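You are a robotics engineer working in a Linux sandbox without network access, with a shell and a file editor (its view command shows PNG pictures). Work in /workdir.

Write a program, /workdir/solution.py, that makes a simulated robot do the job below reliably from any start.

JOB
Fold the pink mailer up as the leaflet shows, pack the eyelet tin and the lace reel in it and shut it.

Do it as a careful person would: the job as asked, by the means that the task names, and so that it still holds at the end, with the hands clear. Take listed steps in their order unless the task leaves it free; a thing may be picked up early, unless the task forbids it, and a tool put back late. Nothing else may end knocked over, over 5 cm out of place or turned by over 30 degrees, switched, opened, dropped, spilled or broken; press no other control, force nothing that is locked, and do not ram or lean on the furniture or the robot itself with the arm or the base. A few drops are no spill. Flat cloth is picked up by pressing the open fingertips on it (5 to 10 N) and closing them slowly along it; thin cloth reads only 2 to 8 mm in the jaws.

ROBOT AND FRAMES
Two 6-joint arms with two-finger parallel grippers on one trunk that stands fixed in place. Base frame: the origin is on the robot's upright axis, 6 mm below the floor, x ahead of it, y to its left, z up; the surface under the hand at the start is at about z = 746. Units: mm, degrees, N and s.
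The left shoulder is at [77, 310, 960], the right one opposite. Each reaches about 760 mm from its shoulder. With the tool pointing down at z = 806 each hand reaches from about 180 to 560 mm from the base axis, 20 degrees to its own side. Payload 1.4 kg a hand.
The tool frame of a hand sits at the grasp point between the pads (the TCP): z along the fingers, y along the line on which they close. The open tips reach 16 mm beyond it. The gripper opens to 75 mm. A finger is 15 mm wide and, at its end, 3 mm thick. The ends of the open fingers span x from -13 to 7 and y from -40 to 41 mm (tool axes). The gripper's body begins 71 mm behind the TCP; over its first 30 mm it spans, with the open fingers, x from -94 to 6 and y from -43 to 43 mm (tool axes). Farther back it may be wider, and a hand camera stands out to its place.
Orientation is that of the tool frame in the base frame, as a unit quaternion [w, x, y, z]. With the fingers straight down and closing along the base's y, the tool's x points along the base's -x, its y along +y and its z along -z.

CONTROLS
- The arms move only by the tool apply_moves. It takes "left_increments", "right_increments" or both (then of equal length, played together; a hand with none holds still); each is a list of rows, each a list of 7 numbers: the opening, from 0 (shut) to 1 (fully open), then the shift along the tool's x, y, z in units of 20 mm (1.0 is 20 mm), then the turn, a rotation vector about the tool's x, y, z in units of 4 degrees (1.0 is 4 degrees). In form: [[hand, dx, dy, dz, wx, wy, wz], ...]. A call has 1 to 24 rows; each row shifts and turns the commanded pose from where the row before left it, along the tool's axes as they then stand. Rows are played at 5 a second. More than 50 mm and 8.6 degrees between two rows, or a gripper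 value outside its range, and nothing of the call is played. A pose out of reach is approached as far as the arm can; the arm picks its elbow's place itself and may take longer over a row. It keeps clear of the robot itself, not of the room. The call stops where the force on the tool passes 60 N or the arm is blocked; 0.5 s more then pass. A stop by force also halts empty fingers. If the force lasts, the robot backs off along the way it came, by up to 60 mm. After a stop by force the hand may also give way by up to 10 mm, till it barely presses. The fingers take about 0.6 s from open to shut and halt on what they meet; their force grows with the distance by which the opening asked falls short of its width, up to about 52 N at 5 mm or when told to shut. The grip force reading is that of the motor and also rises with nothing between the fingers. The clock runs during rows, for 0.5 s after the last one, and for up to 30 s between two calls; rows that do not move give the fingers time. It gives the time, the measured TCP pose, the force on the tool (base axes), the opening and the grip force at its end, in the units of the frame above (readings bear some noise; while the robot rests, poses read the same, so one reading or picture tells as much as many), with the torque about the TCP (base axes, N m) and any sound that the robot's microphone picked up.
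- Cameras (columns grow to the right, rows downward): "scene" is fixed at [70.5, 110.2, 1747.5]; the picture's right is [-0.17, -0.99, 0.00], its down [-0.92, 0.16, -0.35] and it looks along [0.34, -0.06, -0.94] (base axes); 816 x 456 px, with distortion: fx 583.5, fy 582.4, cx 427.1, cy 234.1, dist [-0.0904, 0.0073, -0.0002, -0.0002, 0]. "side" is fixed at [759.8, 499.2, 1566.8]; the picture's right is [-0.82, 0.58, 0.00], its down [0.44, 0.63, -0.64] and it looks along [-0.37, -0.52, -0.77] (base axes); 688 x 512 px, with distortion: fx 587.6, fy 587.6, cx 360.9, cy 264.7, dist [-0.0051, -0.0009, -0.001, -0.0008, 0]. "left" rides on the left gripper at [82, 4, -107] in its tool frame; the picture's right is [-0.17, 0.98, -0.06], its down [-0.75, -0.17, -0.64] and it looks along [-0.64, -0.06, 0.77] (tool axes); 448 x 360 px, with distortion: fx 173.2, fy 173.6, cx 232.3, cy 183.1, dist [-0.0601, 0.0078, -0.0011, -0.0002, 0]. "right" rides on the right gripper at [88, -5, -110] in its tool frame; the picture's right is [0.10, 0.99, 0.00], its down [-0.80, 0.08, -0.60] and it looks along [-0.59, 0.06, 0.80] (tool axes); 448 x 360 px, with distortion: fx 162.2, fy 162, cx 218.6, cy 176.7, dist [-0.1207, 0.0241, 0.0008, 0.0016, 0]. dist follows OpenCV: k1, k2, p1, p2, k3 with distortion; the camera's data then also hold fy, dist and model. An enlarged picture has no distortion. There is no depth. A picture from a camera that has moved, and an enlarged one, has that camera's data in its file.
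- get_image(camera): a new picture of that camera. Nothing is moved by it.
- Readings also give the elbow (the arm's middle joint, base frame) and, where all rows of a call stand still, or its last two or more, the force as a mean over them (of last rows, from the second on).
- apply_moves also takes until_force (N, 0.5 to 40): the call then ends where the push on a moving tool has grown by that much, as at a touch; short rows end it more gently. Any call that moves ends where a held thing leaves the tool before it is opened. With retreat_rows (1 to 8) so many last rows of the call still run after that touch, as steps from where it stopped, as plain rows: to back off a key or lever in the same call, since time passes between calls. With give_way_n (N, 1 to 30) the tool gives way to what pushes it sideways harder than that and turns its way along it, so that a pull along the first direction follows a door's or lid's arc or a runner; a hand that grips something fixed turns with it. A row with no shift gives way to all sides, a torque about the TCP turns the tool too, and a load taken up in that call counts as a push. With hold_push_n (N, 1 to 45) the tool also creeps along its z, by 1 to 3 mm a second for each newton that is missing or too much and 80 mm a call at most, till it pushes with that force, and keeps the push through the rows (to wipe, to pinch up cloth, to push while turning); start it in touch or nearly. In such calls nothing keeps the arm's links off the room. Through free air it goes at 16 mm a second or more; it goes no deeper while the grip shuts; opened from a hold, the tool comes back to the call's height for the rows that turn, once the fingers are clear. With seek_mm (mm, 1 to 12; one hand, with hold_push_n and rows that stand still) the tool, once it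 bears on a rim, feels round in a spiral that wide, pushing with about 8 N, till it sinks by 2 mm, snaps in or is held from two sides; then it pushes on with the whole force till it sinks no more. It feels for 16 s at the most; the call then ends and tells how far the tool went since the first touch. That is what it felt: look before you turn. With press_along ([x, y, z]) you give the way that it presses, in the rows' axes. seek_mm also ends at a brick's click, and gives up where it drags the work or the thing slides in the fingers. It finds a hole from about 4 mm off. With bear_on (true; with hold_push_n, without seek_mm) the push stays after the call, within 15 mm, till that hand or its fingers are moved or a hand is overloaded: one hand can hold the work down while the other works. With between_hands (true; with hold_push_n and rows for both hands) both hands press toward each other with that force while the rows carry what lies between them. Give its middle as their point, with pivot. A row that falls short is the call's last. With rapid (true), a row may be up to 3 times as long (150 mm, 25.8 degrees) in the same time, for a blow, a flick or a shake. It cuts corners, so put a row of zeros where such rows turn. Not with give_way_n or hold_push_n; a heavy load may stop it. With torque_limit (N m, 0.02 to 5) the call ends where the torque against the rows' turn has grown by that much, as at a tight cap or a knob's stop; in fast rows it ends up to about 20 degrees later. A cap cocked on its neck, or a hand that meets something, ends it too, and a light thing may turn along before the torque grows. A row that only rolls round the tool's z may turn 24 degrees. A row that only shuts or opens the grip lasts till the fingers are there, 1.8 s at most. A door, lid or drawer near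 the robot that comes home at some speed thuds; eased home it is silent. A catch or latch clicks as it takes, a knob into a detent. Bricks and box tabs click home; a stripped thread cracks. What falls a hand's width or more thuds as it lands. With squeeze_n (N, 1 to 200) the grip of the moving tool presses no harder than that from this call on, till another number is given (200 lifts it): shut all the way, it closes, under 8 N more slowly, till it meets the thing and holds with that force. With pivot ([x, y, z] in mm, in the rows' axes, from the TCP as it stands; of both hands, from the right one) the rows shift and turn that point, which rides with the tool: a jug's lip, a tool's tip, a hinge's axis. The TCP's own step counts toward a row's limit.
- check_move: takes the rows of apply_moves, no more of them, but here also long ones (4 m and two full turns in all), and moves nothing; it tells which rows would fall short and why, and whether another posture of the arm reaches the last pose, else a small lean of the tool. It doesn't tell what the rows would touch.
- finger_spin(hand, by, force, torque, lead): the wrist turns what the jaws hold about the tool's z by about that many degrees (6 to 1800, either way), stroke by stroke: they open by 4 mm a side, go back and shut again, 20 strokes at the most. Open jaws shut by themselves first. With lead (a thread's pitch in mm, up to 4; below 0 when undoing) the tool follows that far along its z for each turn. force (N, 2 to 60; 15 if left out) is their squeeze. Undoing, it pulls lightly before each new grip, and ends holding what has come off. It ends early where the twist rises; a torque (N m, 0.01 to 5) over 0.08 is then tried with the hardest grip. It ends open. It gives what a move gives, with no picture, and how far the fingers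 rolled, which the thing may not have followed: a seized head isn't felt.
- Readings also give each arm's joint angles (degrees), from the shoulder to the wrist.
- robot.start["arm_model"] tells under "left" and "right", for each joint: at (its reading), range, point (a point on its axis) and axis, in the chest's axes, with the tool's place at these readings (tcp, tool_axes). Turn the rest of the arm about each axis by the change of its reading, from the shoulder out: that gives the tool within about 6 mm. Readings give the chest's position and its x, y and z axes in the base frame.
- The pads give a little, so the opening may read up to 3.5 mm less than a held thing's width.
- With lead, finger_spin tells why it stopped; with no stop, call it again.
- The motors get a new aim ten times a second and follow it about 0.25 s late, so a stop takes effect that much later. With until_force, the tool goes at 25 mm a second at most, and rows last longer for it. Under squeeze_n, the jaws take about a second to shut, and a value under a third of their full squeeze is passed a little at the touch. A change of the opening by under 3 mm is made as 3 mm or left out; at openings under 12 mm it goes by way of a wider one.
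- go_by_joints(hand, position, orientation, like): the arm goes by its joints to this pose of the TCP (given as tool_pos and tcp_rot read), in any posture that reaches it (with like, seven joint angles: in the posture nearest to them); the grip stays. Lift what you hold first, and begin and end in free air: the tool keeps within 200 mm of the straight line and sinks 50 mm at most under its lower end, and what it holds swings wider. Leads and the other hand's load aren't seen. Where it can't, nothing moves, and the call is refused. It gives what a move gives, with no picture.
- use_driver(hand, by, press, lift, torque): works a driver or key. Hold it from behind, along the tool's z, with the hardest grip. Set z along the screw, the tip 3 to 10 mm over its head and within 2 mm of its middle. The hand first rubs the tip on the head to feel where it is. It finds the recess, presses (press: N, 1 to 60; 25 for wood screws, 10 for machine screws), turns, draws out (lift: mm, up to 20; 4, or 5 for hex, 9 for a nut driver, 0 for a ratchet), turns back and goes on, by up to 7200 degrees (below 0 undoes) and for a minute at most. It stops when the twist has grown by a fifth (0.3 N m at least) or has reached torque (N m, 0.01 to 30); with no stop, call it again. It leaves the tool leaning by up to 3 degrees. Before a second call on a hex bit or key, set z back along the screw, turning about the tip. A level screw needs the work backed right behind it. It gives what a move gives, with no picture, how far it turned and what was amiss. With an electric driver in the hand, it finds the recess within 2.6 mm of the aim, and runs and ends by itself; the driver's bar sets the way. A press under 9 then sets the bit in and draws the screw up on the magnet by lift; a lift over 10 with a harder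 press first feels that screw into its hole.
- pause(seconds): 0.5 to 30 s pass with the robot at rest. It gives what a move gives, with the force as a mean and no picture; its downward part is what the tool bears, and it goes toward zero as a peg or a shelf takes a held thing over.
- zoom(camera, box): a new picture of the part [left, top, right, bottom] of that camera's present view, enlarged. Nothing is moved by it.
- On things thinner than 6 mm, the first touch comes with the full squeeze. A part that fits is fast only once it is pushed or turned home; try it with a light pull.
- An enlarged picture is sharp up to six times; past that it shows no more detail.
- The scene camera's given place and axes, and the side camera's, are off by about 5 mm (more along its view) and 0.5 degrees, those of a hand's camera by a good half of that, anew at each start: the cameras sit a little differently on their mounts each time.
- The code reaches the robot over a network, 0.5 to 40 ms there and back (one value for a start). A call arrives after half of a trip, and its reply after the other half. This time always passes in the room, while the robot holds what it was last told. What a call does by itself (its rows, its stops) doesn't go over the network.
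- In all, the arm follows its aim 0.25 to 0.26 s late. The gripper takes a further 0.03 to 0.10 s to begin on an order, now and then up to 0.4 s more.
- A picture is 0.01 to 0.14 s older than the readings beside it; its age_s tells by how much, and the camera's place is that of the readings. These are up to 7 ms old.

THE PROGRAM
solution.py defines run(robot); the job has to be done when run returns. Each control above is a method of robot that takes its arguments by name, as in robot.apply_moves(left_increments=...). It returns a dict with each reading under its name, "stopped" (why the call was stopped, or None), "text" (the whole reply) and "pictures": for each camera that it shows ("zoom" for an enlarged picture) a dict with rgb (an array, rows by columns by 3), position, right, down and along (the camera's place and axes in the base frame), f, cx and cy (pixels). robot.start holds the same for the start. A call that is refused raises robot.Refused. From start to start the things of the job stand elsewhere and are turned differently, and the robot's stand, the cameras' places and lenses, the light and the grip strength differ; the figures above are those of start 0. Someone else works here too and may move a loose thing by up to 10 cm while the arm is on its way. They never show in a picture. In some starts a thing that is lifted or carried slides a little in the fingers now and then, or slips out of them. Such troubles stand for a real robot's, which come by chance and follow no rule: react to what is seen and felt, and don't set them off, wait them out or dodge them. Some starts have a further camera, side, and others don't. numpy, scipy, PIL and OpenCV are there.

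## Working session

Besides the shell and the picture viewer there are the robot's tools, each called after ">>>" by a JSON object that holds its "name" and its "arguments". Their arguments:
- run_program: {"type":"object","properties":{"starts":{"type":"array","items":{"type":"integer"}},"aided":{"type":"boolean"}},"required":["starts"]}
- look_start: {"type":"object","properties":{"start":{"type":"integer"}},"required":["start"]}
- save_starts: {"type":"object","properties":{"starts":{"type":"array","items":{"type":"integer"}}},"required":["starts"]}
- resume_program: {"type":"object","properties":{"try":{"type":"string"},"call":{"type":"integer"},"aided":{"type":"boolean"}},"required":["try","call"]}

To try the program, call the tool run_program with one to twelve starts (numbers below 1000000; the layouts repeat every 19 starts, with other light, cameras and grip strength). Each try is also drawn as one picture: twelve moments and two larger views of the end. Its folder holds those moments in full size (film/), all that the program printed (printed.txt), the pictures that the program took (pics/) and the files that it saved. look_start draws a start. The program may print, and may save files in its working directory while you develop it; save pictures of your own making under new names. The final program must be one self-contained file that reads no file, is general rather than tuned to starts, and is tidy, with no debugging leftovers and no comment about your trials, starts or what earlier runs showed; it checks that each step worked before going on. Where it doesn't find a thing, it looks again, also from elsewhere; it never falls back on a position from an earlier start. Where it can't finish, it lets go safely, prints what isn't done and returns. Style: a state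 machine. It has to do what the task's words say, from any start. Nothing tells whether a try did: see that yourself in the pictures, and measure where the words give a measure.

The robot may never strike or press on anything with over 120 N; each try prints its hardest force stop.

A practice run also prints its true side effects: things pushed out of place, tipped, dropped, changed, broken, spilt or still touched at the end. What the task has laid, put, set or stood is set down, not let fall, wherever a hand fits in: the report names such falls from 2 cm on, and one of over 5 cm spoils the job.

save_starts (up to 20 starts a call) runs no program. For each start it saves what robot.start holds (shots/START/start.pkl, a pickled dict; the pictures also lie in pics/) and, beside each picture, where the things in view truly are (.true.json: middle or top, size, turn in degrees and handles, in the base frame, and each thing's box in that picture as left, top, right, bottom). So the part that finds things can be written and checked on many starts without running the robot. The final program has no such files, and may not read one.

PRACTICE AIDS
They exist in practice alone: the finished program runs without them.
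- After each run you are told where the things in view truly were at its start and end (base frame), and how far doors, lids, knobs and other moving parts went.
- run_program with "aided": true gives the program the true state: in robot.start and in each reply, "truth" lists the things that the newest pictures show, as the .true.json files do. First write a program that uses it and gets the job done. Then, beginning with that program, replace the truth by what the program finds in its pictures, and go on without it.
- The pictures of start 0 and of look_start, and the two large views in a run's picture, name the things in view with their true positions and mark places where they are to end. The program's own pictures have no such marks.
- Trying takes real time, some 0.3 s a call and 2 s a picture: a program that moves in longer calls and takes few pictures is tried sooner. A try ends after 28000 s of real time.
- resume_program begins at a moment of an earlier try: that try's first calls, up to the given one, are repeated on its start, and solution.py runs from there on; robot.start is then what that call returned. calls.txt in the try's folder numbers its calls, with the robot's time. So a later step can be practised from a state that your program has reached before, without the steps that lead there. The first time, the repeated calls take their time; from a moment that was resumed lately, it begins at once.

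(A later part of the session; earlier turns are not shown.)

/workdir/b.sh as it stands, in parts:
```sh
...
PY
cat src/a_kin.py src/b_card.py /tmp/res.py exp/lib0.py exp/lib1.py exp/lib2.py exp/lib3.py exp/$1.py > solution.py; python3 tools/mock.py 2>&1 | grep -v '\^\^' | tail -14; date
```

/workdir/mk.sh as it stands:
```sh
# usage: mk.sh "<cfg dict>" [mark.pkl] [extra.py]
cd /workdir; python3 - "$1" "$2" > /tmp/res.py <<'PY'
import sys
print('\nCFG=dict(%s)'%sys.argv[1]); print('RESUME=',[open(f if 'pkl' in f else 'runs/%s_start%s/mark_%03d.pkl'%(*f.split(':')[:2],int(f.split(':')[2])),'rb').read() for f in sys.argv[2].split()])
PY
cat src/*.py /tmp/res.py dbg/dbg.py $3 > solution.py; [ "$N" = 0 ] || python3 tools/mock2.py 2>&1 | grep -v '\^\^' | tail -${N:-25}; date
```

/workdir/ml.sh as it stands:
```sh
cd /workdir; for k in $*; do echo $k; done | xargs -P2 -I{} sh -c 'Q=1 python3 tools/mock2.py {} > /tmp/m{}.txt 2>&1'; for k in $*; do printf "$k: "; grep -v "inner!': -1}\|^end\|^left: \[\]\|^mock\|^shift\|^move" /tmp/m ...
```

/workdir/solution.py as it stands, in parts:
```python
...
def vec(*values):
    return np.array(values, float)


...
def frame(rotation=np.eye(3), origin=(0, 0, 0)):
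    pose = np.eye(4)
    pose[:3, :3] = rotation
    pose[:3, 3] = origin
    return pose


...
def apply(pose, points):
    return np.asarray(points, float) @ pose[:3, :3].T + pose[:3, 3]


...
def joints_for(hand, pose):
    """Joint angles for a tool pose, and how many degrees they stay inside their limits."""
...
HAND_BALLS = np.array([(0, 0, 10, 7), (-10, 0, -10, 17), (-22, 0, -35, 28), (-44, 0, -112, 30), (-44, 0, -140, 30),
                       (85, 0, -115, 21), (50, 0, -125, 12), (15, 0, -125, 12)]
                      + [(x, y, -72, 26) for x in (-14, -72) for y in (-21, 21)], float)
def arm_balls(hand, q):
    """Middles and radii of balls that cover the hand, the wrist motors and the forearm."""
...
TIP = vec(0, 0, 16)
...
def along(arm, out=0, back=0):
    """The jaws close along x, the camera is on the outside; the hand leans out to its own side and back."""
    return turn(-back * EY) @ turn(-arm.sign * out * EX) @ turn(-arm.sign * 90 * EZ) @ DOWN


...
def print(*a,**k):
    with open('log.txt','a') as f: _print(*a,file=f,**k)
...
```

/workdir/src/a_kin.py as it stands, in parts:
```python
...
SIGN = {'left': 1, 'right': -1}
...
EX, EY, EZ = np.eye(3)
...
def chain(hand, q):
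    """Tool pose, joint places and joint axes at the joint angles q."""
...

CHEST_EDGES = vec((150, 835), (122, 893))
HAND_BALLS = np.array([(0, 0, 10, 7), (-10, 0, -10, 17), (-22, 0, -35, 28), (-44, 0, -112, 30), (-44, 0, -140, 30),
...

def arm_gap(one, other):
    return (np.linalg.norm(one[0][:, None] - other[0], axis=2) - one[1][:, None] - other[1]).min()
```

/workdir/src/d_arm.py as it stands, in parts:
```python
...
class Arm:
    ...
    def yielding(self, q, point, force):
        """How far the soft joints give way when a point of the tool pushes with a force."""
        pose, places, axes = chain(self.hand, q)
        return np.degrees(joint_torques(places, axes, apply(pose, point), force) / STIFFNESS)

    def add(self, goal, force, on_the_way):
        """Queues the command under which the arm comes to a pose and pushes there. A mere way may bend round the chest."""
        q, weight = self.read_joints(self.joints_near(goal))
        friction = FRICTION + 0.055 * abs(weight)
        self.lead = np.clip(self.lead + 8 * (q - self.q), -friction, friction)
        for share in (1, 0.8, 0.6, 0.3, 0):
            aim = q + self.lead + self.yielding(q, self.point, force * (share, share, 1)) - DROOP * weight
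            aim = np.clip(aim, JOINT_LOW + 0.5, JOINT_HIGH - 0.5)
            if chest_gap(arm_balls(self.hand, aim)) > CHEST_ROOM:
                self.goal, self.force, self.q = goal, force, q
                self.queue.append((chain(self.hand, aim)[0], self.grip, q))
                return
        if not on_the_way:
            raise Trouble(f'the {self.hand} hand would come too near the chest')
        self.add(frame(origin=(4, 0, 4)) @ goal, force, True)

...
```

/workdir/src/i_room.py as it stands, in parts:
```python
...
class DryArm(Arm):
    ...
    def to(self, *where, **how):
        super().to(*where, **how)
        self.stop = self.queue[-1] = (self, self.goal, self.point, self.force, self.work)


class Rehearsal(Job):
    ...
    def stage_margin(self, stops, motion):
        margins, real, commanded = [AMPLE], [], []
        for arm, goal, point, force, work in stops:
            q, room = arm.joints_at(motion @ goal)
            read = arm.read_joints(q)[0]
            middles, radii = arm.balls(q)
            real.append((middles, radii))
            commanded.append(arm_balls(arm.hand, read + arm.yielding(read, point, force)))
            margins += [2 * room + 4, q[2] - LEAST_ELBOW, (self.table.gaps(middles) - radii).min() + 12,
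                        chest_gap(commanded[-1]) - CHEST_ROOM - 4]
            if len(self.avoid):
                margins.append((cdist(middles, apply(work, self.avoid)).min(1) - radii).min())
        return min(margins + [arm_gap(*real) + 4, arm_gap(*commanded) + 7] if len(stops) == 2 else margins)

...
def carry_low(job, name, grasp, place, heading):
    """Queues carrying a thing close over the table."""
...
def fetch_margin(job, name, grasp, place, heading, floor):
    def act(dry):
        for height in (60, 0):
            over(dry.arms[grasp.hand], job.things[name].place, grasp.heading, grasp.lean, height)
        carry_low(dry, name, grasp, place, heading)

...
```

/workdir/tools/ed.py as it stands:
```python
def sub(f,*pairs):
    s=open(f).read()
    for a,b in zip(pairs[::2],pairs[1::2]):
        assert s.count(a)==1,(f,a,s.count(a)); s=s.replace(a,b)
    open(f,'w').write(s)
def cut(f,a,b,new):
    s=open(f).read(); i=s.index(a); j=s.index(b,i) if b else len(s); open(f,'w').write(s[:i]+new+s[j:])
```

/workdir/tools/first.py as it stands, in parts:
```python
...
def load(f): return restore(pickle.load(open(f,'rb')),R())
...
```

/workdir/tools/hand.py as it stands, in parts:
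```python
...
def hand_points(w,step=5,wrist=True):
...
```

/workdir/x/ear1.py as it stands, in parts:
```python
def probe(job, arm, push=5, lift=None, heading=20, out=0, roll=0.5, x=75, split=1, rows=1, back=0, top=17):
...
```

View /workdir/v/m.png

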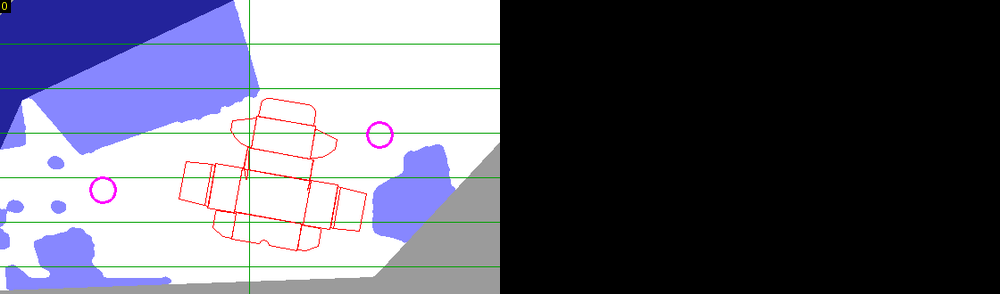

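```bash
cd /workdir && cat > /tmp/b.py <<'E'
import pickle,sys; sys.path.insert(0,'/workdir'); import solution as S, numpy as np
from solution import *
del print
out=pickle.load(open('/workdir/runs/092_start0/probe.pkl','rb'))
class A: sign=-1
for ra,y,z,m,t in out:
    if not m: print(ra,y,z,None,t[:60]); continue
    R=along(A,*ra); P=frame(R,vec(m[0],y,z)-R@TIP); q,room=joints_for('right',P); M,r=arm_balls('right',q)
    def g(e):
        b=M[:,[0,2]]-e; return (np.linalg.norm(np.maximum(b,0),axis=1)+np.minimum(b.max(1),0)-r)
    print(ra,y,z,round(m[0]),m[1][-12:],'old %d(%d) new %d(%d)'%(g((150,835)).min(),g((150,835)).argmin(),g((122,893)).min(),g((122,893)).argmin()),'mast %d'%(np.hypot(M[:,0]-60,M[:,1])-r).min(),'q3 %d room %d'%(q[2],room))
E
python3 /tmp/b.py | head -42
```

```text
(35, 30) -120 780 280 robot's body old 38(11) new 44(12) mast 157 q3 170 room 4
(35, 30) -120 810 265 robot's body old 40(9) new 42(11) mast 145 q3 170 room 4
(35, 30) -120 840 246 robot's body old 48(9) new 34(11) mast 131 q3 168 room 6
(35, 30) -120 870 206 robot's body old 55(1) new 18(9) mast 106 q3 165 room 9
(35, 30) -120 900 161 robot's body old 62(0) new 22(1) mast 88 q3 159 room 15
(35, 30) -50 780 280 robot's body old 38(11) new 44(12) mast 124 q3 159 room 15
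(35, 30) -50 810 265 robot's body old 40(9) new 42(11) mast 110 q3 159 room 15
(35, 30) -50 840 246 robot's body old 48(9) new 34(11) mast 92 q3 158 room 16
(35, 30) -50 870 206 robot's body old 55(1) new 18(9) mast 56 q3 156 room 18
(35, 30) -50 900 None every row is in reach
(35, 30) 20 780 280 robot's body old 38(11) new 44(12) mast 101 q3 144 room 30
(35, 30) 20 810 264 robot's body old 39(9) new 41(11) mast 90 q3 145 room 29
(35, 30) 20 840 246 robot's body old 48(9) new 34(11) mast 73 q3 144 room 30
(35, 30) 20 870 206 robot's body old 55(1) new 18(9) mast 30 q3 143 room 31
(35, 30) 20 900 None every row is in reach
(35, 30) 90 780 280 robot's body old 38(11) new 44(12) mast 74 q3 128 room 46
(35, 30) 90 810 264 robot's body old 39(9) new 41(11) mast 60 q3 129 room 45
(35, 30) 90 840 246 robot's body old 48(9) new 34(11) mast 46 q3 128 room 46
(35, 30) 90 870 206 robot's body old 55(1) new 18(9) mast 14 q3 127 room 47
(35, 30) 90 900 None every row is in reach
(35, 10) -120 780 241 robot's body old 33(9) new 52(11) mast 153 q3 161 room 13
(35, 10) -120 810 236 robot's body old 45(9) new 51(11) mast 149 q3 159 room 15
(35, 10) -120 840 216 robot's body old 51(1) new 37(9) mast 134 q3 157 room 17
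(35, 10) -120 870 176 robot's body old 40(0) new 26(2) mast 108 q3 156 room 18
(35, 10) -120 900 None every row is in reach
(35, 10) -50 780 241 robot's body old 33(9) new 52(11) mast 120 q3 152 room 22
(35, 10) -50 810 235 robot's body old 45(9) new 50(11) mast 114 q3 150 room 24
(35, 10) -50 840 216 robot's body old 51(1) new 37(9) mast 96 q3 149 room 25
(35, 10) -50 870 175 robot's body old 39(0) new 25(2) mast 59 q3 148 room 26
(35, 10) -50 900 None every row is in reach
(35, 10) 20 780 241 robot's body old 33(9) new 52(11) mast 112 q3 139 room 35
(35, 10) 20 810 235 robot's body old 45(9) new 50(11) mast 108 q3 137 room 37
(35, 10) 20 840 216 robot's body old 51(1) new 37(9) mast 93 q3 137 room 37
(35, 10) 20 870 None every row is in reach
(35, 10) 20 900 None every row is in reach
(35, 10) 90 780 241 robot's body old 33(9) new 52(11) mast 91 q3 123 room 51
(35, 10) 90 810 235 robot's body old 45(9) new 50(11) mast 86 q3 122 room 52
(35, 10) 90 840 216 robot's body old 51(1) new 37(9) mast 69 q3 121 room 53
(35, 10) 90 870 None every row is in reach
(35, 10) 90 900 None every row is in reach
(50, 30) -120 780 281 he shoulder) old 38(11) new 33(15) mast 177 q3 174 room 0
(50, 30) -120 810 271 he shoulder) old 46(9) new 49(11) mast 170 q3 175 room 0
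```

```bash
cd /workdir && sed -n 1,25p tools/hand.py; cat > /tmp/b.py <<'E'
import pickle,sys; sys.path[:0]=['/workdir','/workdir/tools']; import solution as S, numpy as np
from solution import *
del print
out=pickle.load(open('/workdir/runs/092_start0/probe.pkl','rb'))
class A: sign=-1
D=[]
for ra,y,z,m,t in out:
    if y==20:
        print(ra,z,m and (round(m[0]),m[1][-9:]),t[:150] if z==780 else '')
E
python3 /tmp/b.py
```

```text
import sys; sys.path.insert(0,'/workdir/src')
from a_kin import *
exec(open('/workdir/src/b_card.py').read())
def hand_points(w,step=5,wrist=True):
    P=[]
    for z in np.r_[np.arange(16,-64,-step),-64]:
        x0=np.interp(-z,[-16,-5,34,46,53],[-5,-13,-50,-70,-93]); t=np.interp(-z,[-16,10,53],[3,6.5,24])
        for x in np.linspace(x0,6.5,int((6.5-x0)/step)+2):
            for s in (1,-1): P+=[(x,s*w/2,z),(x,s*(w/2+t),z)] if x>-52 else [(x,s*min(w/2+8,41),z)]
    for z in (-64,-88):
        for x in np.linspace(-94,7,int(100/step/2)+1):
            for y in np.linspace(-41,41,int(80/step/2)+1): P.append((x,y,z))
    for z in np.arange(-88,-190,-step*2):
        for a in np.arange(0,6.28,.4): P.append((-44+29*np.cos(a),29*np.sin(a),z))
    for d in np.ndindex(2,2,2): P.append(vec(85,0,-115)+(np.array(d)*2-1)*14)
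    for t in np.linspace(0,1,8):
        for y in (-12,12): P.append((1-t)*vec(-15,y,-125)+t*vec(75,y,-130))
    return np.array(P,float)
def poly_dist(P,O):
    """distance of points to a slab"""
    a=O[:,:2]; b=np.roll(a,-1,0); p=P[:,None,:2]; t=np.clip(((p-a)*(b-a)).sum(-1)/((b-a)**2).sum(-1),0,1)
    d=np.linalg.norm(p-a-t[...,None]*(b-a),axis=-1).min(1)
    with np.errstate(all='ignore'): ins=(((a[:,1]>p[...,1])!=(b[:,1]>p[...,1]))&(p[...,0]<(b[:,0]-a[:,0])*(p[...,1]-a[:,1])/(b[:,1]-a[:,1])+a[:,0])).sum(1)%2==1
    return np.hypot(d*~ins,P[:,2])-1.5
_hp={}
(35, 30) 780 (280, "ot's body") right hand would fall short: row 7, 8, 9, 10, 11, 12, 13, 14, 15, 16, 17, 18, 19, 20, 21 (row 7: the arm would meet the robot's body; short by 10.0 mm
(35, 30) 810 (264, "ot's body") 
(35, 30) 840 (246, "ot's body") 
(35, 30) 870 (206, "ot's body") 
(35, 30) 900 None 
(35, 10) 780 (241, "ot's body") right hand would fall short: row 11, 12, 13, 14, 15, 16, 17, 18, 19, 20, 21 (row 11: the arm would meet the robot's body; short by 11.0 mm and 0.0 deg
(35, 10) 810 (235, "ot's body") 
(35, 10) 840 (216, "ot's body") 
(35, 10) 870 None 
(35, 10) 900 None 
(50, 30) 780 (281, "ot's body") right hand would fall short: row 7, 8, 9, 10, 11, 12, 13, 14, 15, 16, 17, 18, 19, 20, 21 (row 7: the arm would meet the robot's body; short by 11.0 mm
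(50, 30) 810 (264, "ot's body") 
(50, 30) 840 (247, "ot's body") 
(50, 30) 870 (209, "ot's body") 
(50, 30) 900 None 
(20, 30) 780 (275, "ot's body") right hand would fall short: row 7, 8, 9, 10, 11, 12, 13, 14, 15, 16, 17, 18, 19, 20, 21 (row 7: the arm would meet the robot's body; short by 5.0 mm 
(20, 30) 810 (265, "ot's body") 
(20, 30) 840 (242, "ot's body") 
(20, 30) 870 (206, "ot's body") 
(20, 30) 900 None 
```

```bash
cd /workdir && cat > /tmp/b.py <<'E'
import pickle,sys; sys.path[:0]=['/workdir','/workdir/tools']; import solution as S, numpy as np, hand as H
from solution import *
del print
out=pickle.load(open('/workdir/runs/092_start0/probe.pkl','rb'))
class A: sign=-1
D=[(ra,z,frame(along(A,*ra),vec(m[0]-3,y,z)-along(A,*ra)@TIP)) for ra,y,z,m,t in out if y==-50 and m and 'body' in m[1]]
pts=H.hand_points(60)
def g(e,P):
    b=apply(P,pts)[:,[0,2]]-e; return np.linalg.norm(np.maximum(b,0),axis=1)+np.minimum(b.max(1),0)
for mg in (5,15,25,40):
    f=least_squares(lambda e:[g(e,P).min()-mg for *_,P in D],(150,850)); print(mg,f.x,f.fun.round())
print([tuple(pts[g(f.x,P).argmin()].round()) for *_,P in D])
def gb(e,P):
    M,r=apply(P,HAND_BALLS[:,:3]),HAND_BALLS[:,3]; b=M[:,[0,2]]-e; return np.linalg.norm(np.maximum(b,0),axis=1)+np.minimum(b.max(1),0)-r
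print([round(gb((150,835),P).min()) for *_,P in D])
E
python3 /tmp/b.py
```

```text
5 [173.2 848.8] [ 5. -1.  1. -2. -7. -4. -3.  7.  9. -2. -1.  0.  1. -1.  3. -1.]
15 [164.3 842.4] [ 4. -1.  2. -1. -7. -4. -3.  3.  8. -1. -0.  1.  0. -1.  3. -0.]
25 [155.5 836.3] [ 3.  0.  2.  0. -8. -4. -3. -1.  7. -1.  0.  2. -1.  0.  3.  0.]
40 [142.9 826.3] [ 1.  1.  2.  1. -8. -3. -3. -6.  4.  0.  1.  3. -3.  1.  4.  1.]
[(np.float64(-48.0), np.float64(54.0), np.float64(-64.0)), (np.float64(-28.0), np.float64(54.0), np.float64(-54.0)), (np.float64(6.0), np.float64(54.0), np.float64(-54.0)), (np.float64(6.0), np.float64(34.0), np.float64(11.0)), (np.float64(-8.0), np.float64(54.0), np.float64(-54.0)), (np.float64(6.0), np.float64(52.0), np.float64(-49.0)), (np.float64(6.0), np.float64(34.0), np.float64(6.0)), (np.float64(6.0), np.float64(33.0), np.float64(16.0)), (np.float64(-48.0), np.float64(54.0), np.float64(-64.0)), (np.float64(-28.0), np.float64(54.0), np.float64(-64.0)), (np.float64(6.0), np.float64(54.0), np.float64(-54.0)), (np.float64(6.0), np.float64(34.0), np.float64(6.0)), (np.float64(-48.0), np.float64(54.0), np.float64(-64.0)), (np.float64(-23.0), np.float64(54.0), np.float64(-54.0)), (np.float64(6.0), np.float64(50.0), np.float64(-44.0)), (np.float64(6.0), np.float64(33.0), np.float64(16.0))]
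[36, 38, 47, 54, 31, 43, 49, 38, 36, 37, 42, 48, 31, 38, 49, 54]
```

```bash
cd /workdir && python3 - <<'E'
exec(open('tools/ed.py').read())
cut('src/a_kin.py','CHEST_EDGES =','def arm_gap','''CHEST_FRONT, CHEST_TOP = 150, 835
HAND_BALLS = np.array(2 * [(0, 0, 10, 7), (-10, 0, -10, 17), (-22, 0, -35, 28)]
                      + [(-44, 0, -112, 30), (-44, 0, -140, 30), (85, 0, -115, 21), (50, 0, -125, 12), (15, 0, -125, 12)]
                      + [(x, y, -72, 26) for x in (-14, -72) for y in (-21, 21)], float)
JAW_TRAVEL = np.outer([-0.7] * 3 + [0.7] * 3 + [0] * 9, EY)


def arm_balls(hand, q, grip=0):
    """Middles and radii of balls that cover the fingers, the hand, the wrist motors and the forearm."""
    pose, places, axes = chain(hand, q)
    out = SIGN[hand] * axes[4]
    arm = [places[4], places[4] + 40 * out, places[4] + 75 * out, places[3],
           *(places[3] + k * (places[2] - places[3]) for k in (0.2, 0.4, 0.6))]
    return (np.vstack([apply(pose, HAND_BALLS[:, :3] + grip * JAW_TRAVEL), arm]),
            np.r_[HAND_BALLS[:, 3], 36, 38, 38, 42, 32, 32, 32])


def chest_gap(balls):
    middles, radii = balls
    beyond = middles[:, [0, 2]] - (CHEST_FRONT, CHEST_TOP)
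    plate = np.linalg.norm(np.maximum(beyond, 0), axis=1) + np.minimum(beyond.max(1), 0)
    post = np.hypot(middles[:, 0] - 60, abs(middles[:, 1]) - 300) - 50 + np.maximum(middles[:, 2] - 1000, 0)
    return (np.minimum(plate, post) - radii).min()


''')
sub('src/d_arm.py','chest_gap(arm_balls(self.hand, aim))','chest_gap(arm_balls(self.hand, aim, self.grip))')
sub('src/i_room.py','(self, self.goal, self.point, self.force, self.work)','(self, self.goal, self.point, self.grip, self.force, self.work)',
'for arm, goal, point, force, work in stops:','for arm, goal, point, grip, force, work in stops:',
'read + arm.yielding(read, point, force)))','read + arm.yielding(read, point, force), grip))')
E
N=0 sh mk.sh ""; cat >> /tmp/b.py <<'E'
print([round(chest_gap(arm_balls('right',joints_for('right',P)[0],60))) for *_,P in D])
E
python3 /tmp/b.py | tail -1
```

```text
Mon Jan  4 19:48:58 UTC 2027
[35, 20, 15, 16, 9, 10, 13, 26, 36, 22, 15, 18, 30, 20, 13, 16]
```

```bash
cd /workdir && cat >> /tmp/b.py <<'E'
for ball in [(0,0,10),(-10,0,-10),(-22,0,-35),(-14,0,-55),(-45,0,-55),(-65,0,-58)]:
    print(ball,[round(np.linalg.norm(np.maximum(apply(P,vec(*ball)+30*EY)[[0,2]]-(150,835),0))-22) for *_,P in D])
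E
python3 /tmp/b.py | tail -6
```

```text
(0, 0, 10) [77, 62, 43, 13, 36, 30, 11, 13, 78, 61, 45, 15, 71, 61, 38, 13]
(-10, 0, -10) [66, 51, 33, 23, 32, 26, 17, 34, 68, 51, 36, 23, 60, 50, 29, 24]
(-22, 0, -35) [52, 37, 32, 45, 27, 27, 37, 61, 55, 38, 33, 41, 46, 37, 30, 46]
(-14, 0, -55) [46, 34, 36, 55, 25, 32, 47, 73, 52, 36, 34, 47, 38, 33, 37, 60]
(-45, 0, -55) [37, 33, 46, 71, 27, 43, 63, 90, 40, 32, 44, 67, 33, 33, 43, 69]
(-65, 0, -58) [32, 36, 55, 83, 33, 53, 76, 104, 33, 35, 55, 82, 29, 34, 50, 77]
```

```bash
cd /workdir && python3 - <<'E'
exec(open('tools/ed.py').read())
sub('src/a_kin.py','JAW_TRAVEL = np.outer([-0.7] * 3 + [0.7] * 3 + [0] * 9, EY)','JAW_SIDES = np.array([-1] * 3 + [1] * 3 + [0] * 5 + [-1, 1] * 2)',
'''    return (np.vstack([apply(pose, HAND_BALLS[:, :3] + grip * JAW_TRAVEL), arm]),
            np.r_[HAND_BALLS[:, 3], 36, 38, 38, 42, 32, 32, 32])
''','''    x, y, z, radii = HAND_BALLS.T
    opened = np.c_[x, JAW_SIDES * np.maximum(abs(y), 0.62 * grip), z]
    return np.vstack([apply(pose, opened), arm]), np.r_[radii, 36, 38, 38, 42, 32, 32, 32]
''')
E
N=0 sh mk.sh ""; python3 /tmp/b.py | tail -7 | head -1;  sh ml.sh 7 5 14 13 2>&1 | cut -c1-900
```

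```text
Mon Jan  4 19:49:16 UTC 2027
[19, 21, 19, 21, 14, 14, 16, 26, 20, 21, 20, 22, 15, 22, 17, 21]
7:  ((right, (40, 65), 0, -10), 0);(310,-30,15) m=7 4s;set_aside left h-57 l30 w42 a0 to [530. 170.] 7;(310,-30,15) m=7 4s;shift (right, 0);(370,-30,-5);shift (right, 0);(320,10,15);set_aside left h-15 l30 w42 a0 to [510. 320.] 3;(320,10,15);shift (right, 0);(400,-10,0);shift (left, 15);pack_grasp left h3 l35 w42 a0;pack_grasp right h-81 l35 w49 a0;pack the lace reel: the right hand would come too near the chest;TROUBLE 53 74 [(pack, pick_up(job, name, grasp)), (pick_up, over(arm, near.place, grasp.heading, grasp.lean, 24)), (over, arm.to(place + (low + height) * EZ, turn(heading * EZ) @ across(arm, l)];pack_grasp right h-101 l35 w49 a0 m=-2;(380,-30,0);shift (left, None);
5: set_aside right h40 l30 w49 a0 to [ 520. -280.] 5; ((right, (40, 65), 0, 0), 0);(330,-90,15);shift (right, 0);calibrate anew;(400,-30,0);shift (right, 0);pack_grasp left h-57 l35 w42 a0;pack_grasp right h2 l35 w49 a0;(380,-30,0);shift (left, None);
14:  ((left, (40, 65), 0, 0), 0);(340,-30,0);shift (left, 0);calibrate anew;(400,-30,0);set_aside right h109 l30 w42 a0 to [ 500. -290.] 9;(400,-30,0);shift (right, 0);pack_grasp right h1 l35 w42 a0;pack_grasp left h-3 l35 w49 a0;(380,-30,0);shift (left, None);
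13: set_aside right h-39 l30 w42 a0 to [ 530. -220.] 5; ((left, (40, 65), 0, 0), 0);(360,-10,-15);shift (left, 15);calibrate anew;(410,10,-5) 4s;shift (left, 15);pack_grasp right h10 l35 w42 a0;pack_grasp left h3 l35 w49 a0;(380,-30,0);shift (left, None);
```

```bash
cd /workdir && python3 - <<'E'
exec(open('tools/ed.py').read())
sub('src/i_room.py','grasp.heading, grasp.lean, height)\n        carry_low(dry','grasp.heading, grasp.lean, height, grip=74)\n        carry_low(dry')
E
N=0 sh mk.sh "trace=['lock'],cams=('side',),zoom=(110,(0,0,40))"; sh ml.sh 7 | cut -c1-700
```

```text
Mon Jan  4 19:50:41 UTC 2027
7:  ((right, (40, 65), 0, -10), 0);(310,-30,15) m=7 4s;set_aside left h-57 l30 w42 a0 to [530. 170.] 7;(310,-30,15) m=7 4s;shift (right, 0);(370,-30,-5);shift (right, 0);(320,10,15);set_aside left h-15 l30 w42 a0 to [510. 320.] 3;(320,10,15);shift (right, 0);(400,-10,0);shift (left, 15);pack_grasp left h3 l35 w42 a0;pack_grasp right h-101 l35 w49 a0 m=-2;(380,-30,0);shift (left, None);
```

>>> {"name": "run_program", "arguments": {"starts": [2,4,6,7,8,12,13,3,9,10,11,15], "aided": true}}

```text
start 2: the program ran to its end; ended at 1000 s after 495 calls; force stops 0; side effects: none; picture: runs/093_start2/film.png
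truly, at the start (base frame, mm): pink mailer middle [381.0, -137.0, 743.0], turned -97.0 degrees; eyelet tin middle [517.0, 48.0, 750.0], turned 59.0 degrees; pink mailer inside top [385.0, -138.0, 744.0], turned -97.0 degrees; lace reel middle [427.0, -336.0, 750.0], turned 111.0 degrees; spacer strip middle [449.0, 363.0, 754.0], turned -25.0 degrees; spacer strip middle [452.0, 398.0, 754.0], turned -11.0 degrees; spacer strip middle [433.0, 302.0, 752.0], turned -11.0 degrees; pink mailer right front ear middle [293.0, -224.0, 743.0], turned to -0.0 degrees (shut 90.0, open 0.0); board rest middle [473.0, 397.0, 747.0], turned -44.0 degrees; pink mailer right outer wall middle [369.0, -245.0, 743.0], turned to -0.0 degrees (shut 90.0, open 0.0); pink mailer right wall top middle [365.0, -279.0, 743.0], turned to -0.0 degrees (shut 90.0, open 0.0); pink mailer right inner wall middle [361.0, -312.0, 743.0], turned to -0.0 degrees (shut 90.0, open 0.0); spacer strip middle [471.0, 493.0, 749.0], turned -11.0 degrees; pink mailer front wall middle [303.0, -128.0, 743.0], turned to 0.0 degrees (shut 90.0, open 0.0); book page middle [427.0, 209.0, 754.0], turned -101.0 degrees; pink mailer right back ear middle [448.0, -242.0, 743.0], turned to 0.0 degrees (shut 90.0, open 0.0)
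truly, at the end (base frame, mm): pink mailer middle [381.0, -27.0, 743.0], turned -90.0 degrees; eyelet tin middle [375.0, -59.0, 753.0], turned 1.0 degrees; pink mailer inside top [385.0, -27.0, 744.0], turned -90.0 degrees; lace reel middle [382.0, 1.0, 753.0], turned 113.0 degrees; book page middle [427.0, 209.0, 754.0], turned -101.0 degrees; board rest middle [473.0, 200.0, 746.0], turned -101.0 degrees; spacer strip middle [433.0, 302.0, 752.0], turned -11.0 degrees; book page middle [519.0, 190.0, 754.0], turned -101.0 degrees; pink mailer right wall top middle [380.0, -103.0, 804.0], turned to 88.7 degrees (shut 90.0, open 0.0); pink mailer left wall top middle [381.0, 48.0, 804.0], turned to 83.5 degrees (shut 90.0, open 0.0); pink mailer right outer wall middle [380.0, -106.0, 774.0], turned to 89.5 degrees (shut 90.0, open 0.0); pink mailer left outer wall middle [381.0, 51.0, 774.0], turned to 89.6 degrees (shut 90.0, open 0.0); pink mailer right back ear middle [407.0, -103.0, 772.0], turned to 89.4 degrees (shut 90.0, open 0.0); spacer strip middle [449.0, 363.0, 754.0], turned -25.0 degrees; pink mailer left back ear middle [408.0, 47.0, 772.0], turned to 90.0 degrees (shut 90.0, open 0.0); pink mailer right inner wall middle [380.0, -99.0, 774.0], turned to 90.6 degrees (shut 90.0, open 0.0)
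truly, parts that move: pink mailer right front ear turns from 90 (shut) to 0 (open) degrees: -0 at the start, -27.9 to 172 on the way, 89.4 at the end; pink mailer right outer wall turns from 90 (shut) to 0 (open) degrees: -0 at the start, -0 to 90.7 on the way, 89.5 at the end; pink mailer right wall top turns from 90 (shut) to 0 (open) degrees: -0 at the start, -0.1 to 98.1 on the way, 88.7 at the end; pink mailer right inner wall turns from 90 (shut) to 0 (open) degrees: -0 at the start, -0 to 109.1 on the way, 90.6 at the end; pink mailer front wall turns from 90 (shut) to 0 (open) degrees: 0 at the start, 0 to 147 on the way, 89.1 at the end; pink mailer right back ear turns from 90 (shut) to 0 (open) degrees: 0 at the start, 0 to 172 on the way, 89.4 at the end; pink mailer left inner wall turns from 90 (shut) to 0 (open) degrees: -0 at the start, -0 to 109.2 on the way, 95.8 at the end; pink mailer left wall top turns from 90 (shut) to 0 (open) degrees: -0 at the start, -0 to 98.4 on the way, 83.5 at the end
left: [] front=89 back=88 lid=92 flap=88 lfe=91 lbe=90 lw=98 lo=90 lt=84 li=96 rfe=89 rbe=89 rw=96 ro=90 rt=89 ri=91

start 4: the program ran to its end; ended at 1066 s after 522 calls; force stops 0; side effects: none; picture: runs/093_start4/film.png
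truly, at the start (base frame, mm): pink mailer middle [436.0, -11.0, 743.0], turned -81.0 degrees; eyelet tin middle [687.0, 296.0, 750.0], turned -120.0 degrees; pink mailer inside top [440.0, -11.0, 745.0], turned -81.0 degrees; lace reel middle [616.0, -177.0, 751.0], turned -180.0 degrees; spacer strip middle [440.0, 521.0, 754.0], turned -3.0 degrees; spacer strip middle [437.0, 474.0, 744.0], turned -3.0 degrees; spacer strip middle [443.0, 569.0, 754.0], turned -3.0 degrees; yellow baby t-shirt middle [452.0, -408.0, 763.0], its own corners (two of the hem, then the upper outer ends) [[387.0, -483.0, 743.0], [438.0, -472.0, 763.0], [541.0, -493.0, 745.0], [421.0, -313.0, 743.0]], the middle of its top edge [537.0, -442.0, 750.0], 26% lying open; board rest middle [422.0, 603.0, 747.0], turned 20.0 degrees; book page middle [461.0, 335.0, 755.0], turned -114.0 degrees; spacer strip middle [446.0, 617.0, 753.0], turned -4.0 degrees; spacer strip middle [448.0, 665.0, 751.0], turned -4.0 degrees; board rest middle [502.0, 316.0, 746.0], turned -114.0 degrees; book page middle [543.0, 298.0, 755.0], turned -114.0 degrees; thumb nut middle [582.0, 389.0, 748.0], turned 45.0 degrees; book back board middle [587.0, 561.0, 765.0], turned -93.0 degrees
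truly, at the end (base frame, mm): pink mailer middle [379.0, -18.0, 743.0], turned -91.0 degrees; eyelet tin middle [371.0, 14.0, 753.0], turned 176.0 degrees; pink mailer inside top [383.0, -18.0, 745.0], turned -91.0 degrees; lace reel middle [372.0, -49.0, 754.0], turned 175.0 degrees; book page middle [461.0, 335.0, 755.0], turned -114.0 degrees; pink mailer right wall top middle [378.0, -93.0, 805.0], turned to 83.5 degrees (shut 90.0, open 0.0); pink mailer left wall top middle [380.0, 57.0, 804.0], turned to 94.8 degrees (shut 90.0, open 0.0); board rest middle [502.0, 316.0, 746.0], turned -114.0 degrees; yellow baby t-shirt middle [452.0, -408.0, 763.0], its own corners (two of the hem, then the upper outer ends) [[387.0, -483.0, 743.0], [438.0, -471.0, 763.0], [541.0, -493.0, 745.0], [421.0, -313.0, 743.0]], the middle of its top edge [537.0, -442.0, 750.0], 26% lying open; pink mailer right outer wall middle [378.0, -96.0, 774.0], turned to 89.6 degrees (shut 90.0, open 0.0); pink mailer left outer wall middle [380.0, 61.0, 774.0], turned to 89.6 degrees (shut 90.0, open 0.0); pink mailer right back ear middle [405.0, -93.0, 772.0], turned to 89.4 degrees (shut 90.0, open 0.0); book page middle [543.0, 298.0, 755.0], turned -114.0 degrees; pink mailer left back ear middle [407.0, 57.0, 772.0], turned to 89.4 degrees (shut 90.0, open 0.0); pink mailer right inner wall middle [378.0, -89.0, 775.0], turned to 95.8 degrees (shut 90.0, open 0.0); pink mailer left inner wall middle [380.0, 54.0, 774.0], turned to 84.5 degrees (shut 90.0, open 0.0)
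truly, parts that move: pink mailer left inner wall turns from 90 (shut) to 0 (open) degrees: -0 at the start, -0 to 109.9 on the way, 84.5 at the end; pink mailer right inner wall turns from 90 (shut) to 0 (open) degrees: -0 at the start, -0 to 109.9 on the way, 95.8 at the end; pink mailer left wall top turns from 90 (shut) to 0 (open) degrees: -0 at the start, -0 to 95 on the way, 94.8 at the end; pink mailer left outer wall turns from 90 (shut) to 0 (open) degrees: -0 at the start, -0 to 91 on the way, 89.6 at the end; pink mailer left back ear turns from 90 (shut) to 0 (open) degrees: 0 at the start, 0 to 172 on the way, 89.4 at the end; pink mailer left front ear turns from 90 (shut) to 0 (open) degrees: -0 at the start, -19.9 to 172 on the way, 89.4 at the end; pink mailer left lid wing turns from 90 (shut) to 0 (open) degrees: 0 at the start, -0.6 to 167.1 on the way, 98.6 at the end; pink mailer back wall turns from 90 (shut) to 0 (open) degrees: -0 at the start, -0.1 to 91.3 on the way, 91.3 at the end
left: [] front=89 back=91 lid=92 flap=88 lfe=89 lbe=89 lw=99 lo=90 lt=95 li=84 rfe=89 rbe=89 rw=98 ro=90 rt=84 ri=96

start 6: the program ran to its end; ended at 1157 s after 575 calls; force stops 0; side effects: none; picture: runs/093_start6/film.png
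truly, at the start (base frame, mm): pink mailer middle [429.0, 142.0, 742.0], turned -77.0 degrees; eyelet tin middle [597.0, 7.0, 749.0], turned 24.0 degrees; pink mailer inside top [433.0, 143.0, 743.0], turned -77.0 degrees; lace reel middle [538.0, 385.0, 750.0], turned 135.0 degrees; spacer strip middle [252.0, 566.0, 749.0], turned 37.0 degrees; spacer strip middle [285.0, 539.0, 751.0], turned 12.0 degrees; book page middle [319.0, 449.0, 754.0], turned -77.0 degrees; spacer strip middle [264.0, 632.0, 751.0], turned 13.0 degrees; board rest middle [275.0, 635.0, 745.0], turned 24.0 degrees; spacer strip middle [244.0, 673.0, 751.0], turned 6.0 degrees; board rest middle [364.0, 460.0, 746.0], turned -77.0 degrees; yellow baby t-shirt middle [543.0, -305.0, 762.0], its own corners (two of the hem, then the upper outer ends) [[501.0, -395.0, 742.0], [546.0, -370.0, 762.0], [651.0, -362.0, 743.0], [486.0, -223.0, 741.0]], the middle of its top edge [634.0, -314.0, 748.0], 26% lying open; book page middle [410.0, 470.0, 754.0], turned -77.0 degrees; spacer strip middle [244.0, 724.0, 751.0], turned 13.0 degrees; book back board middle [406.0, 664.0, 762.0], turned -77.0 degrees; pink mailer left inner wall middle [388.0, 313.0, 742.0], turned to -0.0 degrees (shut 90.0, open 0.0)
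truly, at the end (base frame, mm): pink mailer middle [385.0, -40.0, 742.0], turned -94.0 degrees; eyelet tin middle [388.0, -6.0, 752.0], turned -7.0 degrees; pink mailer inside top [389.0, -40.0, 743.0], turned -94.0 degrees; lace reel middle [384.0, -70.0, 753.0], turned 119.0 degrees; yellow baby t-shirt middle [543.0, -305.0, 762.0], its own corners (two of the hem, then the upper outer ends) [[501.0, -395.0, 742.0], [546.0, -370.0, 762.0], [651.0, -362.0, 743.0], [486.0, -223.0, 741.0]], the middle of its top edge [634.0, -314.0, 748.0], 26% lying open; pink mailer right wall top middle [380.0, -115.0, 803.0], turned to 86.6 degrees (shut 90.0, open 0.0); pink mailer left wall top middle [390.0, 35.0, 803.0], turned to 93.8 degrees (shut 90.0, open 0.0); pink mailer right back ear middle [407.0, -116.0, 770.0], turned to 89.9 degrees (shut 90.0, open 0.0); pink mailer right outer wall middle [380.0, -118.0, 773.0], turned to 89.6 degrees (shut 90.0, open 0.0); pink mailer right inner wall middle [380.0, -111.0, 774.0], turned to 92.8 degrees (shut 90.0, open 0.0); pink mailer left outer wall middle [390.0, 39.0, 773.0], turned to 89.6 degrees (shut 90.0, open 0.0); pink mailer right lid wing middle [382.0, -103.0, 779.0], turned to 98.1 degrees (shut 90.0, open 0.0); pink mailer right front ear middle [352.0, -113.0, 771.0], turned to 89.9 degrees (shut 90.0, open 0.0); pink mailer left back ear middle [417.0, 33.0, 770.0], turned to 90.0 degrees (shut 90.0, open 0.0); pink mailer left inner wall middle [389.0, 32.0, 773.0], turned to 85.5 degrees (shut 90.0, open 0.0); pink mailer left front ear middle [362.0, 37.0, 771.0], turned to 90.0 degrees (shut 90.0, open 0.0)
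truly, parts that move: pink mailer left inner wall turns from 90 (shut) to 0 (open) degrees: -0 at the start, -0 to 109.5 on the way, 85.5 at the end; pink mailer left wall top turns from 90 (shut) to 0 (open) degrees: -0 at the start, -0 to 97.1 on the way, 93.8 at the end; pink mailer left front ear turns from 90 (shut) to 0 (open) degrees: -0 at the start, -20 to 172 on the way, 90 at the end; pink mailer left outer wall turns from 90 (shut) to 0 (open) degrees: -0 at the start, -0 to 90.9 on the way, 89.6 at the end; pink mailer left back ear turns from 90 (shut) to 0 (open) degrees: 0 at the start, 0 to 172 on the way, 90 at the end; pink mailer left lid wing turns from 90 (shut) to 0 (open) degrees: 0 at the start, 0 to 166.1 on the way, 98.3 at the end; pink mailer back wall turns from 90 (shut) to 0 (open) degrees: -0 at the start, -0 to 91.3 on the way, 91.3 at the end; pink mailer front wall turns from 90 (shut) to 0 (open) degrees: 0 at the start, 0 to 143.6 on the way, 89.1 at the end
left: [] front=89 back=91 lid=92 flap=88 lfe=90 lbe=90 lw=98 lo=90 lt=94 li=86 rfe=90 rbe=90 rw=98 ro=90 rt=87 ri=93

start 7: the program ran to its end; ended at 1042 s after 496 calls; force stops 0; side effects: none; picture: runs/093_start7/film.png
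truly, at the start (base frame, mm): pink mailer middle [268.0, -76.0, 735.0], turned -128.0 degrees; eyelet tin middle [466.0, 153.0, 742.0], turned 123.0 degrees; pink mailer inside top [271.0, -79.0, 736.0], turned -128.0 degrees; lace reel middle [230.0, -335.0, 742.0], turned -101.0 degrees; spacer strip middle [310.0, 422.0, 745.0], turned -16.0 degrees; spacer strip middle [294.0, 454.0, 745.0], turned -15.0 degrees; board rest middle [309.0, 465.0, 738.0], turned -8.0 degrees; book back board middle [452.0, 444.0, 756.0], turned -98.0 degrees; spacer strip middle [295.0, 385.0, 745.0], turned -11.0 degrees; spacer strip middle [315.0, 531.0, 745.0], turned 7.0 degrees; thumb nut middle [437.0, 349.0, 739.0], turned 22.0 degrees; spacer strip middle [323.0, 560.0, 745.0], turned -8.0 degrees; book page middle [387.0, 262.0, 747.0], turned -98.0 degrees; board rest middle [340.0, 269.0, 738.0], turned -98.0 degrees; book page middle [294.0, 276.0, 747.0], turned -98.0 degrees; pink mailer right back ear middle [269.0, -200.0, 735.0], turned to 0.0 degrees (shut 90.0, open 0.0)
truly, at the end (base frame, mm): pink mailer middle [454.0, -6.0, 735.0], turned -111.0 degrees; eyelet tin middle [485.0, 41.0, 757.0], turned 158.0 degrees; pink mailer inside top [458.0, -7.0, 736.0], turned -111.0 degrees; lace reel middle [230.0, -335.0, 742.0], turned -101.0 degrees; book page middle [387.0, 262.0, 747.0], turned -98.0 degrees; pink mailer right lid wing middle [470.0, -107.0, 843.0], turned to -0.7 degrees (shut 90.0, open 0.0); board rest middle [340.0, 269.0, 738.0], turned -98.0 degrees; thumb nut middle [516.0, 239.0, 739.0], turned 58.0 degrees; thumb nut middle [437.0, 349.0, 739.0], turned 22.0 degrees; book page middle [294.0, 276.0, 747.0], turned -98.0 degrees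; pink mailer right wall top middle [427.0, -76.0, 796.0], turned to 86.8 degrees (shut 90.0, open 0.0); pink mailer left wall top middle [481.0, 65.0, 795.0], turned to 94.0 degrees (shut 90.0, open 0.0); pink mailer left front ear middle [455.0, 74.0, 764.0], turned to 90.0 degrees (shut 90.0, open 0.0); pink mailer right back ear middle [453.0, -86.0, 764.0], turned to 89.5 degrees (shut 90.0, open 0.0); pink mailer right outer wall middle [426.0, -79.0, 765.0], turned to 89.5 degrees (shut 90.0, open 0.0); rose button middle [563.0, 295.0, 741.0], turned 110.0 degrees
truly, parts that move: pink mailer right back ear turns from 90 (shut) to 0 (open) degrees: 0 at the start, 0 to 172 on the way, 89.5 at the end; pink mailer left inner wall turns from 90 (shut) to 0 (open) degrees: -0 at the start, -0 to 108.1 on the way, 84.6 at the end; pink mailer left wall top turns from 90 (shut) to 0 (open) degrees: -0 at the start, -0 to 94.7 on the way, 94 at the end; pink mailer left outer wall turns from 90 (shut) to 0 (open) degrees: -0 at the start, -0 to 91.3 on the way, 89.7 at the end; pink mailer left back ear turns from 90 (shut) to 0 (open) degrees: 0 at the start, 0 to 172 on the way, 90 at the end; pink mailer left front ear turns from 90 (shut) to 0 (open) degrees: -0 at the start, -22.9 to 172 on the way, 90 at the end; pink mailer left lid wing turns from 90 (shut) to 0 (open) degrees: 0 at the start, -1.4 to 0.7 on the way, -0.9 at the end; pink mailer back wall turns from 90 (shut) to 0 (open) degrees: -0 at the start, -0 to 91.7 on the way, 89.6 at the end
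left: ['pack the lace reel'] front=89 back=90 lfe=90 lbe=90 lo=90 lt=94 li=85 rfe=90 rbe=90 ro=90 rt=87 ri=92

start 8: the program ran to its end; ended at 1083 s after 536 calls; force stops 0; side effects: none; picture: runs/093_start8/film.png
truly, at the start (base frame, mm): pink mailer middle [369.0, 134.0, 740.0], turned -69.0 degrees; eyelet tin middle [570.0, 6.0, 746.0], turned -132.0 degrees; pink mailer inside top [373.0, 136.0, 741.0], turned -69.0 degrees; lace reel middle [415.0, 370.0, 747.0], turned 105.0 degrees; spacer strip middle [227.0, 591.0, 747.0], turned 5.0 degrees; spacer strip middle [180.0, 618.0, 751.0], turned 1.0 degrees; spacer strip middle [192.0, 663.0, 749.0], turned 13.0 degrees; board rest middle [158.0, 661.0, 744.0], turned 11.0 degrees; spacer strip middle [182.0, 707.0, 749.0], turned 13.0 degrees; book page middle [248.0, 481.0, 751.0], turned -77.0 degrees; board rest middle [294.0, 492.0, 743.0], turned -77.0 degrees; book page middle [341.0, 503.0, 751.0], turned -77.0 degrees; book back board middle [333.0, 697.0, 761.0], turned -77.0 degrees; spacer strip middle [172.0, 751.0, 749.0], turned 13.0 degrees; thumb nut middle [442.0, 607.0, 744.0], turned 113.0 degrees; yellow baby t-shirt middle [484.0, -269.0, 760.0], its own corners (two of the hem, then the upper outer ends) [[443.0, -360.0, 740.0], [488.0, -335.0, 760.0], [593.0, -325.0, 741.0], [426.0, -188.0, 739.0]], the middle of its top edge [575.0, -278.0, 747.0], 26% lying open
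truly, at the end (base frame, mm): pink mailer middle [376.0, -22.0, 740.0], turned -93.0 degrees; eyelet tin middle [378.0, 7.0, 749.0], turned 176.0 degrees; pink mailer inside top [380.0, -22.0, 741.0], turned -93.0 degrees; lace reel middle [376.0, -53.0, 750.0], turned 85.0 degrees; yellow baby t-shirt middle [484.0, -269.0, 760.0], its own corners (two of the hem, then the upper outer ends) [[443.0, -360.0, 740.0], [488.0, -335.0, 760.0], [593.0, -325.0, 742.0], [426.0, -188.0, 740.0]], the middle of its top edge [575.0, -278.0, 747.0], 26% lying open; pink mailer left wall top middle [380.0, 53.0, 801.0], turned to 94.9 degrees (shut 90.0, open 0.0); pink mailer right wall top middle [372.0, -97.0, 801.0], turned to 86.8 degrees (shut 90.0, open 0.0); pink mailer left outer wall middle [380.0, 56.0, 771.0], turned to 89.6 degrees (shut 90.0, open 0.0); pink mailer right outer wall middle [372.0, -101.0, 771.0], turned to 89.6 degrees (shut 90.0, open 0.0); pink mailer right back ear middle [399.0, -99.0, 768.0], turned to 89.4 degrees (shut 90.0, open 0.0); pink mailer left back ear middle [407.0, 51.0, 768.0], turned to 89.4 degrees (shut 90.0, open 0.0); pink mailer left inner wall middle [379.0, 49.0, 771.0], turned to 84.4 degrees (shut 90.0, open 0.0); pink mailer right inner wall middle [372.0, -94.0, 772.0], turned to 92.5 degrees (shut 90.0, open 0.0); pink mailer left front ear middle [352.0, 54.0, 769.0], turned to 89.4 degrees (shut 90.0, open 0.0); pink mailer left lid wing middle [381.0, 41.0, 777.0], turned to 98.7 degrees (shut 90.0, open 0.0); pink mailer right lid wing middle [374.0, -87.0, 777.0], turned to 95.4 degrees (shut 90.0, open 0.0)
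truly, parts that move: pink mailer left inner wall turns from 90 (shut) to 0 (open) degrees: -0 at the start, -0 to 109.2 on the way, 84.4 at the end; pink mailer left wall top turns from 90 (shut) to 0 (open) degrees: -0 at the start, -0 to 95.8 on the way, 94.9 at the end; pink mailer left outer wall turns from 90 (shut) to 0 (open) degrees: -0 at the start, -0 to 91.3 on the way, 89.6 at the end; pink mailer left front ear turns from 90 (shut) to 0 (open) degrees: -0 at the start, -12.5 to 172 on the way, 89.4 at the end; pink mailer left back ear turns from 90 (shut) to 0 (open) degrees: 0 at the start, 0 to 172 on the way, 89.4 at the end; pink mailer left lid wing turns from 90 (shut) to 0 (open) degrees: 0 at the start, 0 to 168.3 on the way, 98.7 at the end; pink mailer back wall turns from 90 (shut) to 0 (open) degrees: -0 at the start, -0 to 91.3 on the way, 91.3 at the end; pink mailer lid turns from 90 (shut) to 0 (open) degrees: -0 at the start, -3.7 to 91.5 on the way, 91.5 at the end
left: [] front=89 back=91 lid=92 flap=88 lfe=89 lbe=89 lw=99 lo=90 lt=95 li=84 rfe=89 rbe=89 rw=95 ro=90 rt=87 ri=92

start 12: the program ran to its end; ended at 1207 s after 542 calls; force stops 0; side effects: none; picture: runs/093_start12/film.png
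truly, at the start (base frame, mm): pink mailer middle [338.0, -62.0, 732.0], turned -134.0 degrees; eyelet tin middle [591.0, 62.0, 738.0], turned 179.0 degrees; pink mailer inside top [341.0, -65.0, 733.0], turned -134.0 degrees; lace reel middle [296.0, -293.0, 740.0], turned -140.0 degrees; spacer strip middle [371.0, 462.0, 739.0], turned 16.0 degrees; spacer strip middle [399.0, 409.0, 739.0], turned -16.0 degrees; spacer strip middle [423.0, 499.0, 743.0], turned -15.0 degrees; board rest middle [416.0, 516.0, 736.0], turned 18.0 degrees; yellow baby t-shirt middle [229.0, -506.0, 752.0], its own corners (two of the hem, then the upper outer ends) [[151.0, -567.0, 732.0], [203.0, -566.0, 752.0], [300.0, -607.0, 733.0], [217.0, -407.0, 731.0]], the middle of its top edge [306.0, -556.0, 738.0], 26% lying open; spacer strip middle [387.0, 364.0, 732.0], turned -15.0 degrees; spacer strip middle [406.0, 566.0, 743.0], turned -47.0 degrees; book page middle [379.0, 266.0, 744.0], turned -105.0 degrees; book back board middle [551.0, 417.0, 753.0], turned -105.0 degrees; board rest middle [421.0, 255.0, 735.0], turned -105.0 degrees; book page middle [462.0, 244.0, 744.0], turned -105.0 degrees; thumb nut middle [569.0, 314.0, 736.0], turned 46.0 degrees
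truly, at the end (base frame, mm): pink mailer middle [383.0, -15.0, 732.0], turned -91.0 degrees; eyelet tin middle [386.0, 19.0, 741.0], turned 177.0 degrees; pink mailer inside top [387.0, -15.0, 733.0], turned -91.0 degrees; lace reel middle [382.0, -45.0, 743.0], turned -147.0 degrees; book page middle [462.0, 244.0, 744.0], turned -105.0 degrees; book page middle [379.0, 266.0, 744.0], turned -105.0 degrees; board rest middle [421.0, 255.0, 735.0], turned -105.0 degrees; pink mailer left wall top middle [384.0, 60.0, 793.0], turned to 82.7 degrees (shut 90.0, open 0.0); pink mailer right wall top middle [382.0, -90.0, 793.0], turned to 80.5 degrees (shut 90.0, open 0.0); thumb nut middle [552.0, 201.0, 736.0], turned 52.0 degrees; spacer strip middle [387.0, 364.0, 732.0], turned -15.0 degrees; pink mailer left outer wall middle [384.0, 64.0, 763.0], turned to 89.6 degrees (shut 90.0, open 0.0); pink mailer left back ear middle [410.0, 60.0, 760.0], turned to 90.1 degrees (shut 90.0, open 0.0); pink mailer right outer wall middle [381.0, -93.0, 763.0], turned to 89.6 degrees (shut 90.0, open 0.0); pink mailer left inner wall middle [383.0, 56.0, 764.0], turned to 96.6 degrees (shut 90.0, open 0.0); pink mailer right back ear middle [409.0, -90.0, 760.0], turned to 89.5 degrees (shut 90.0, open 0.0)
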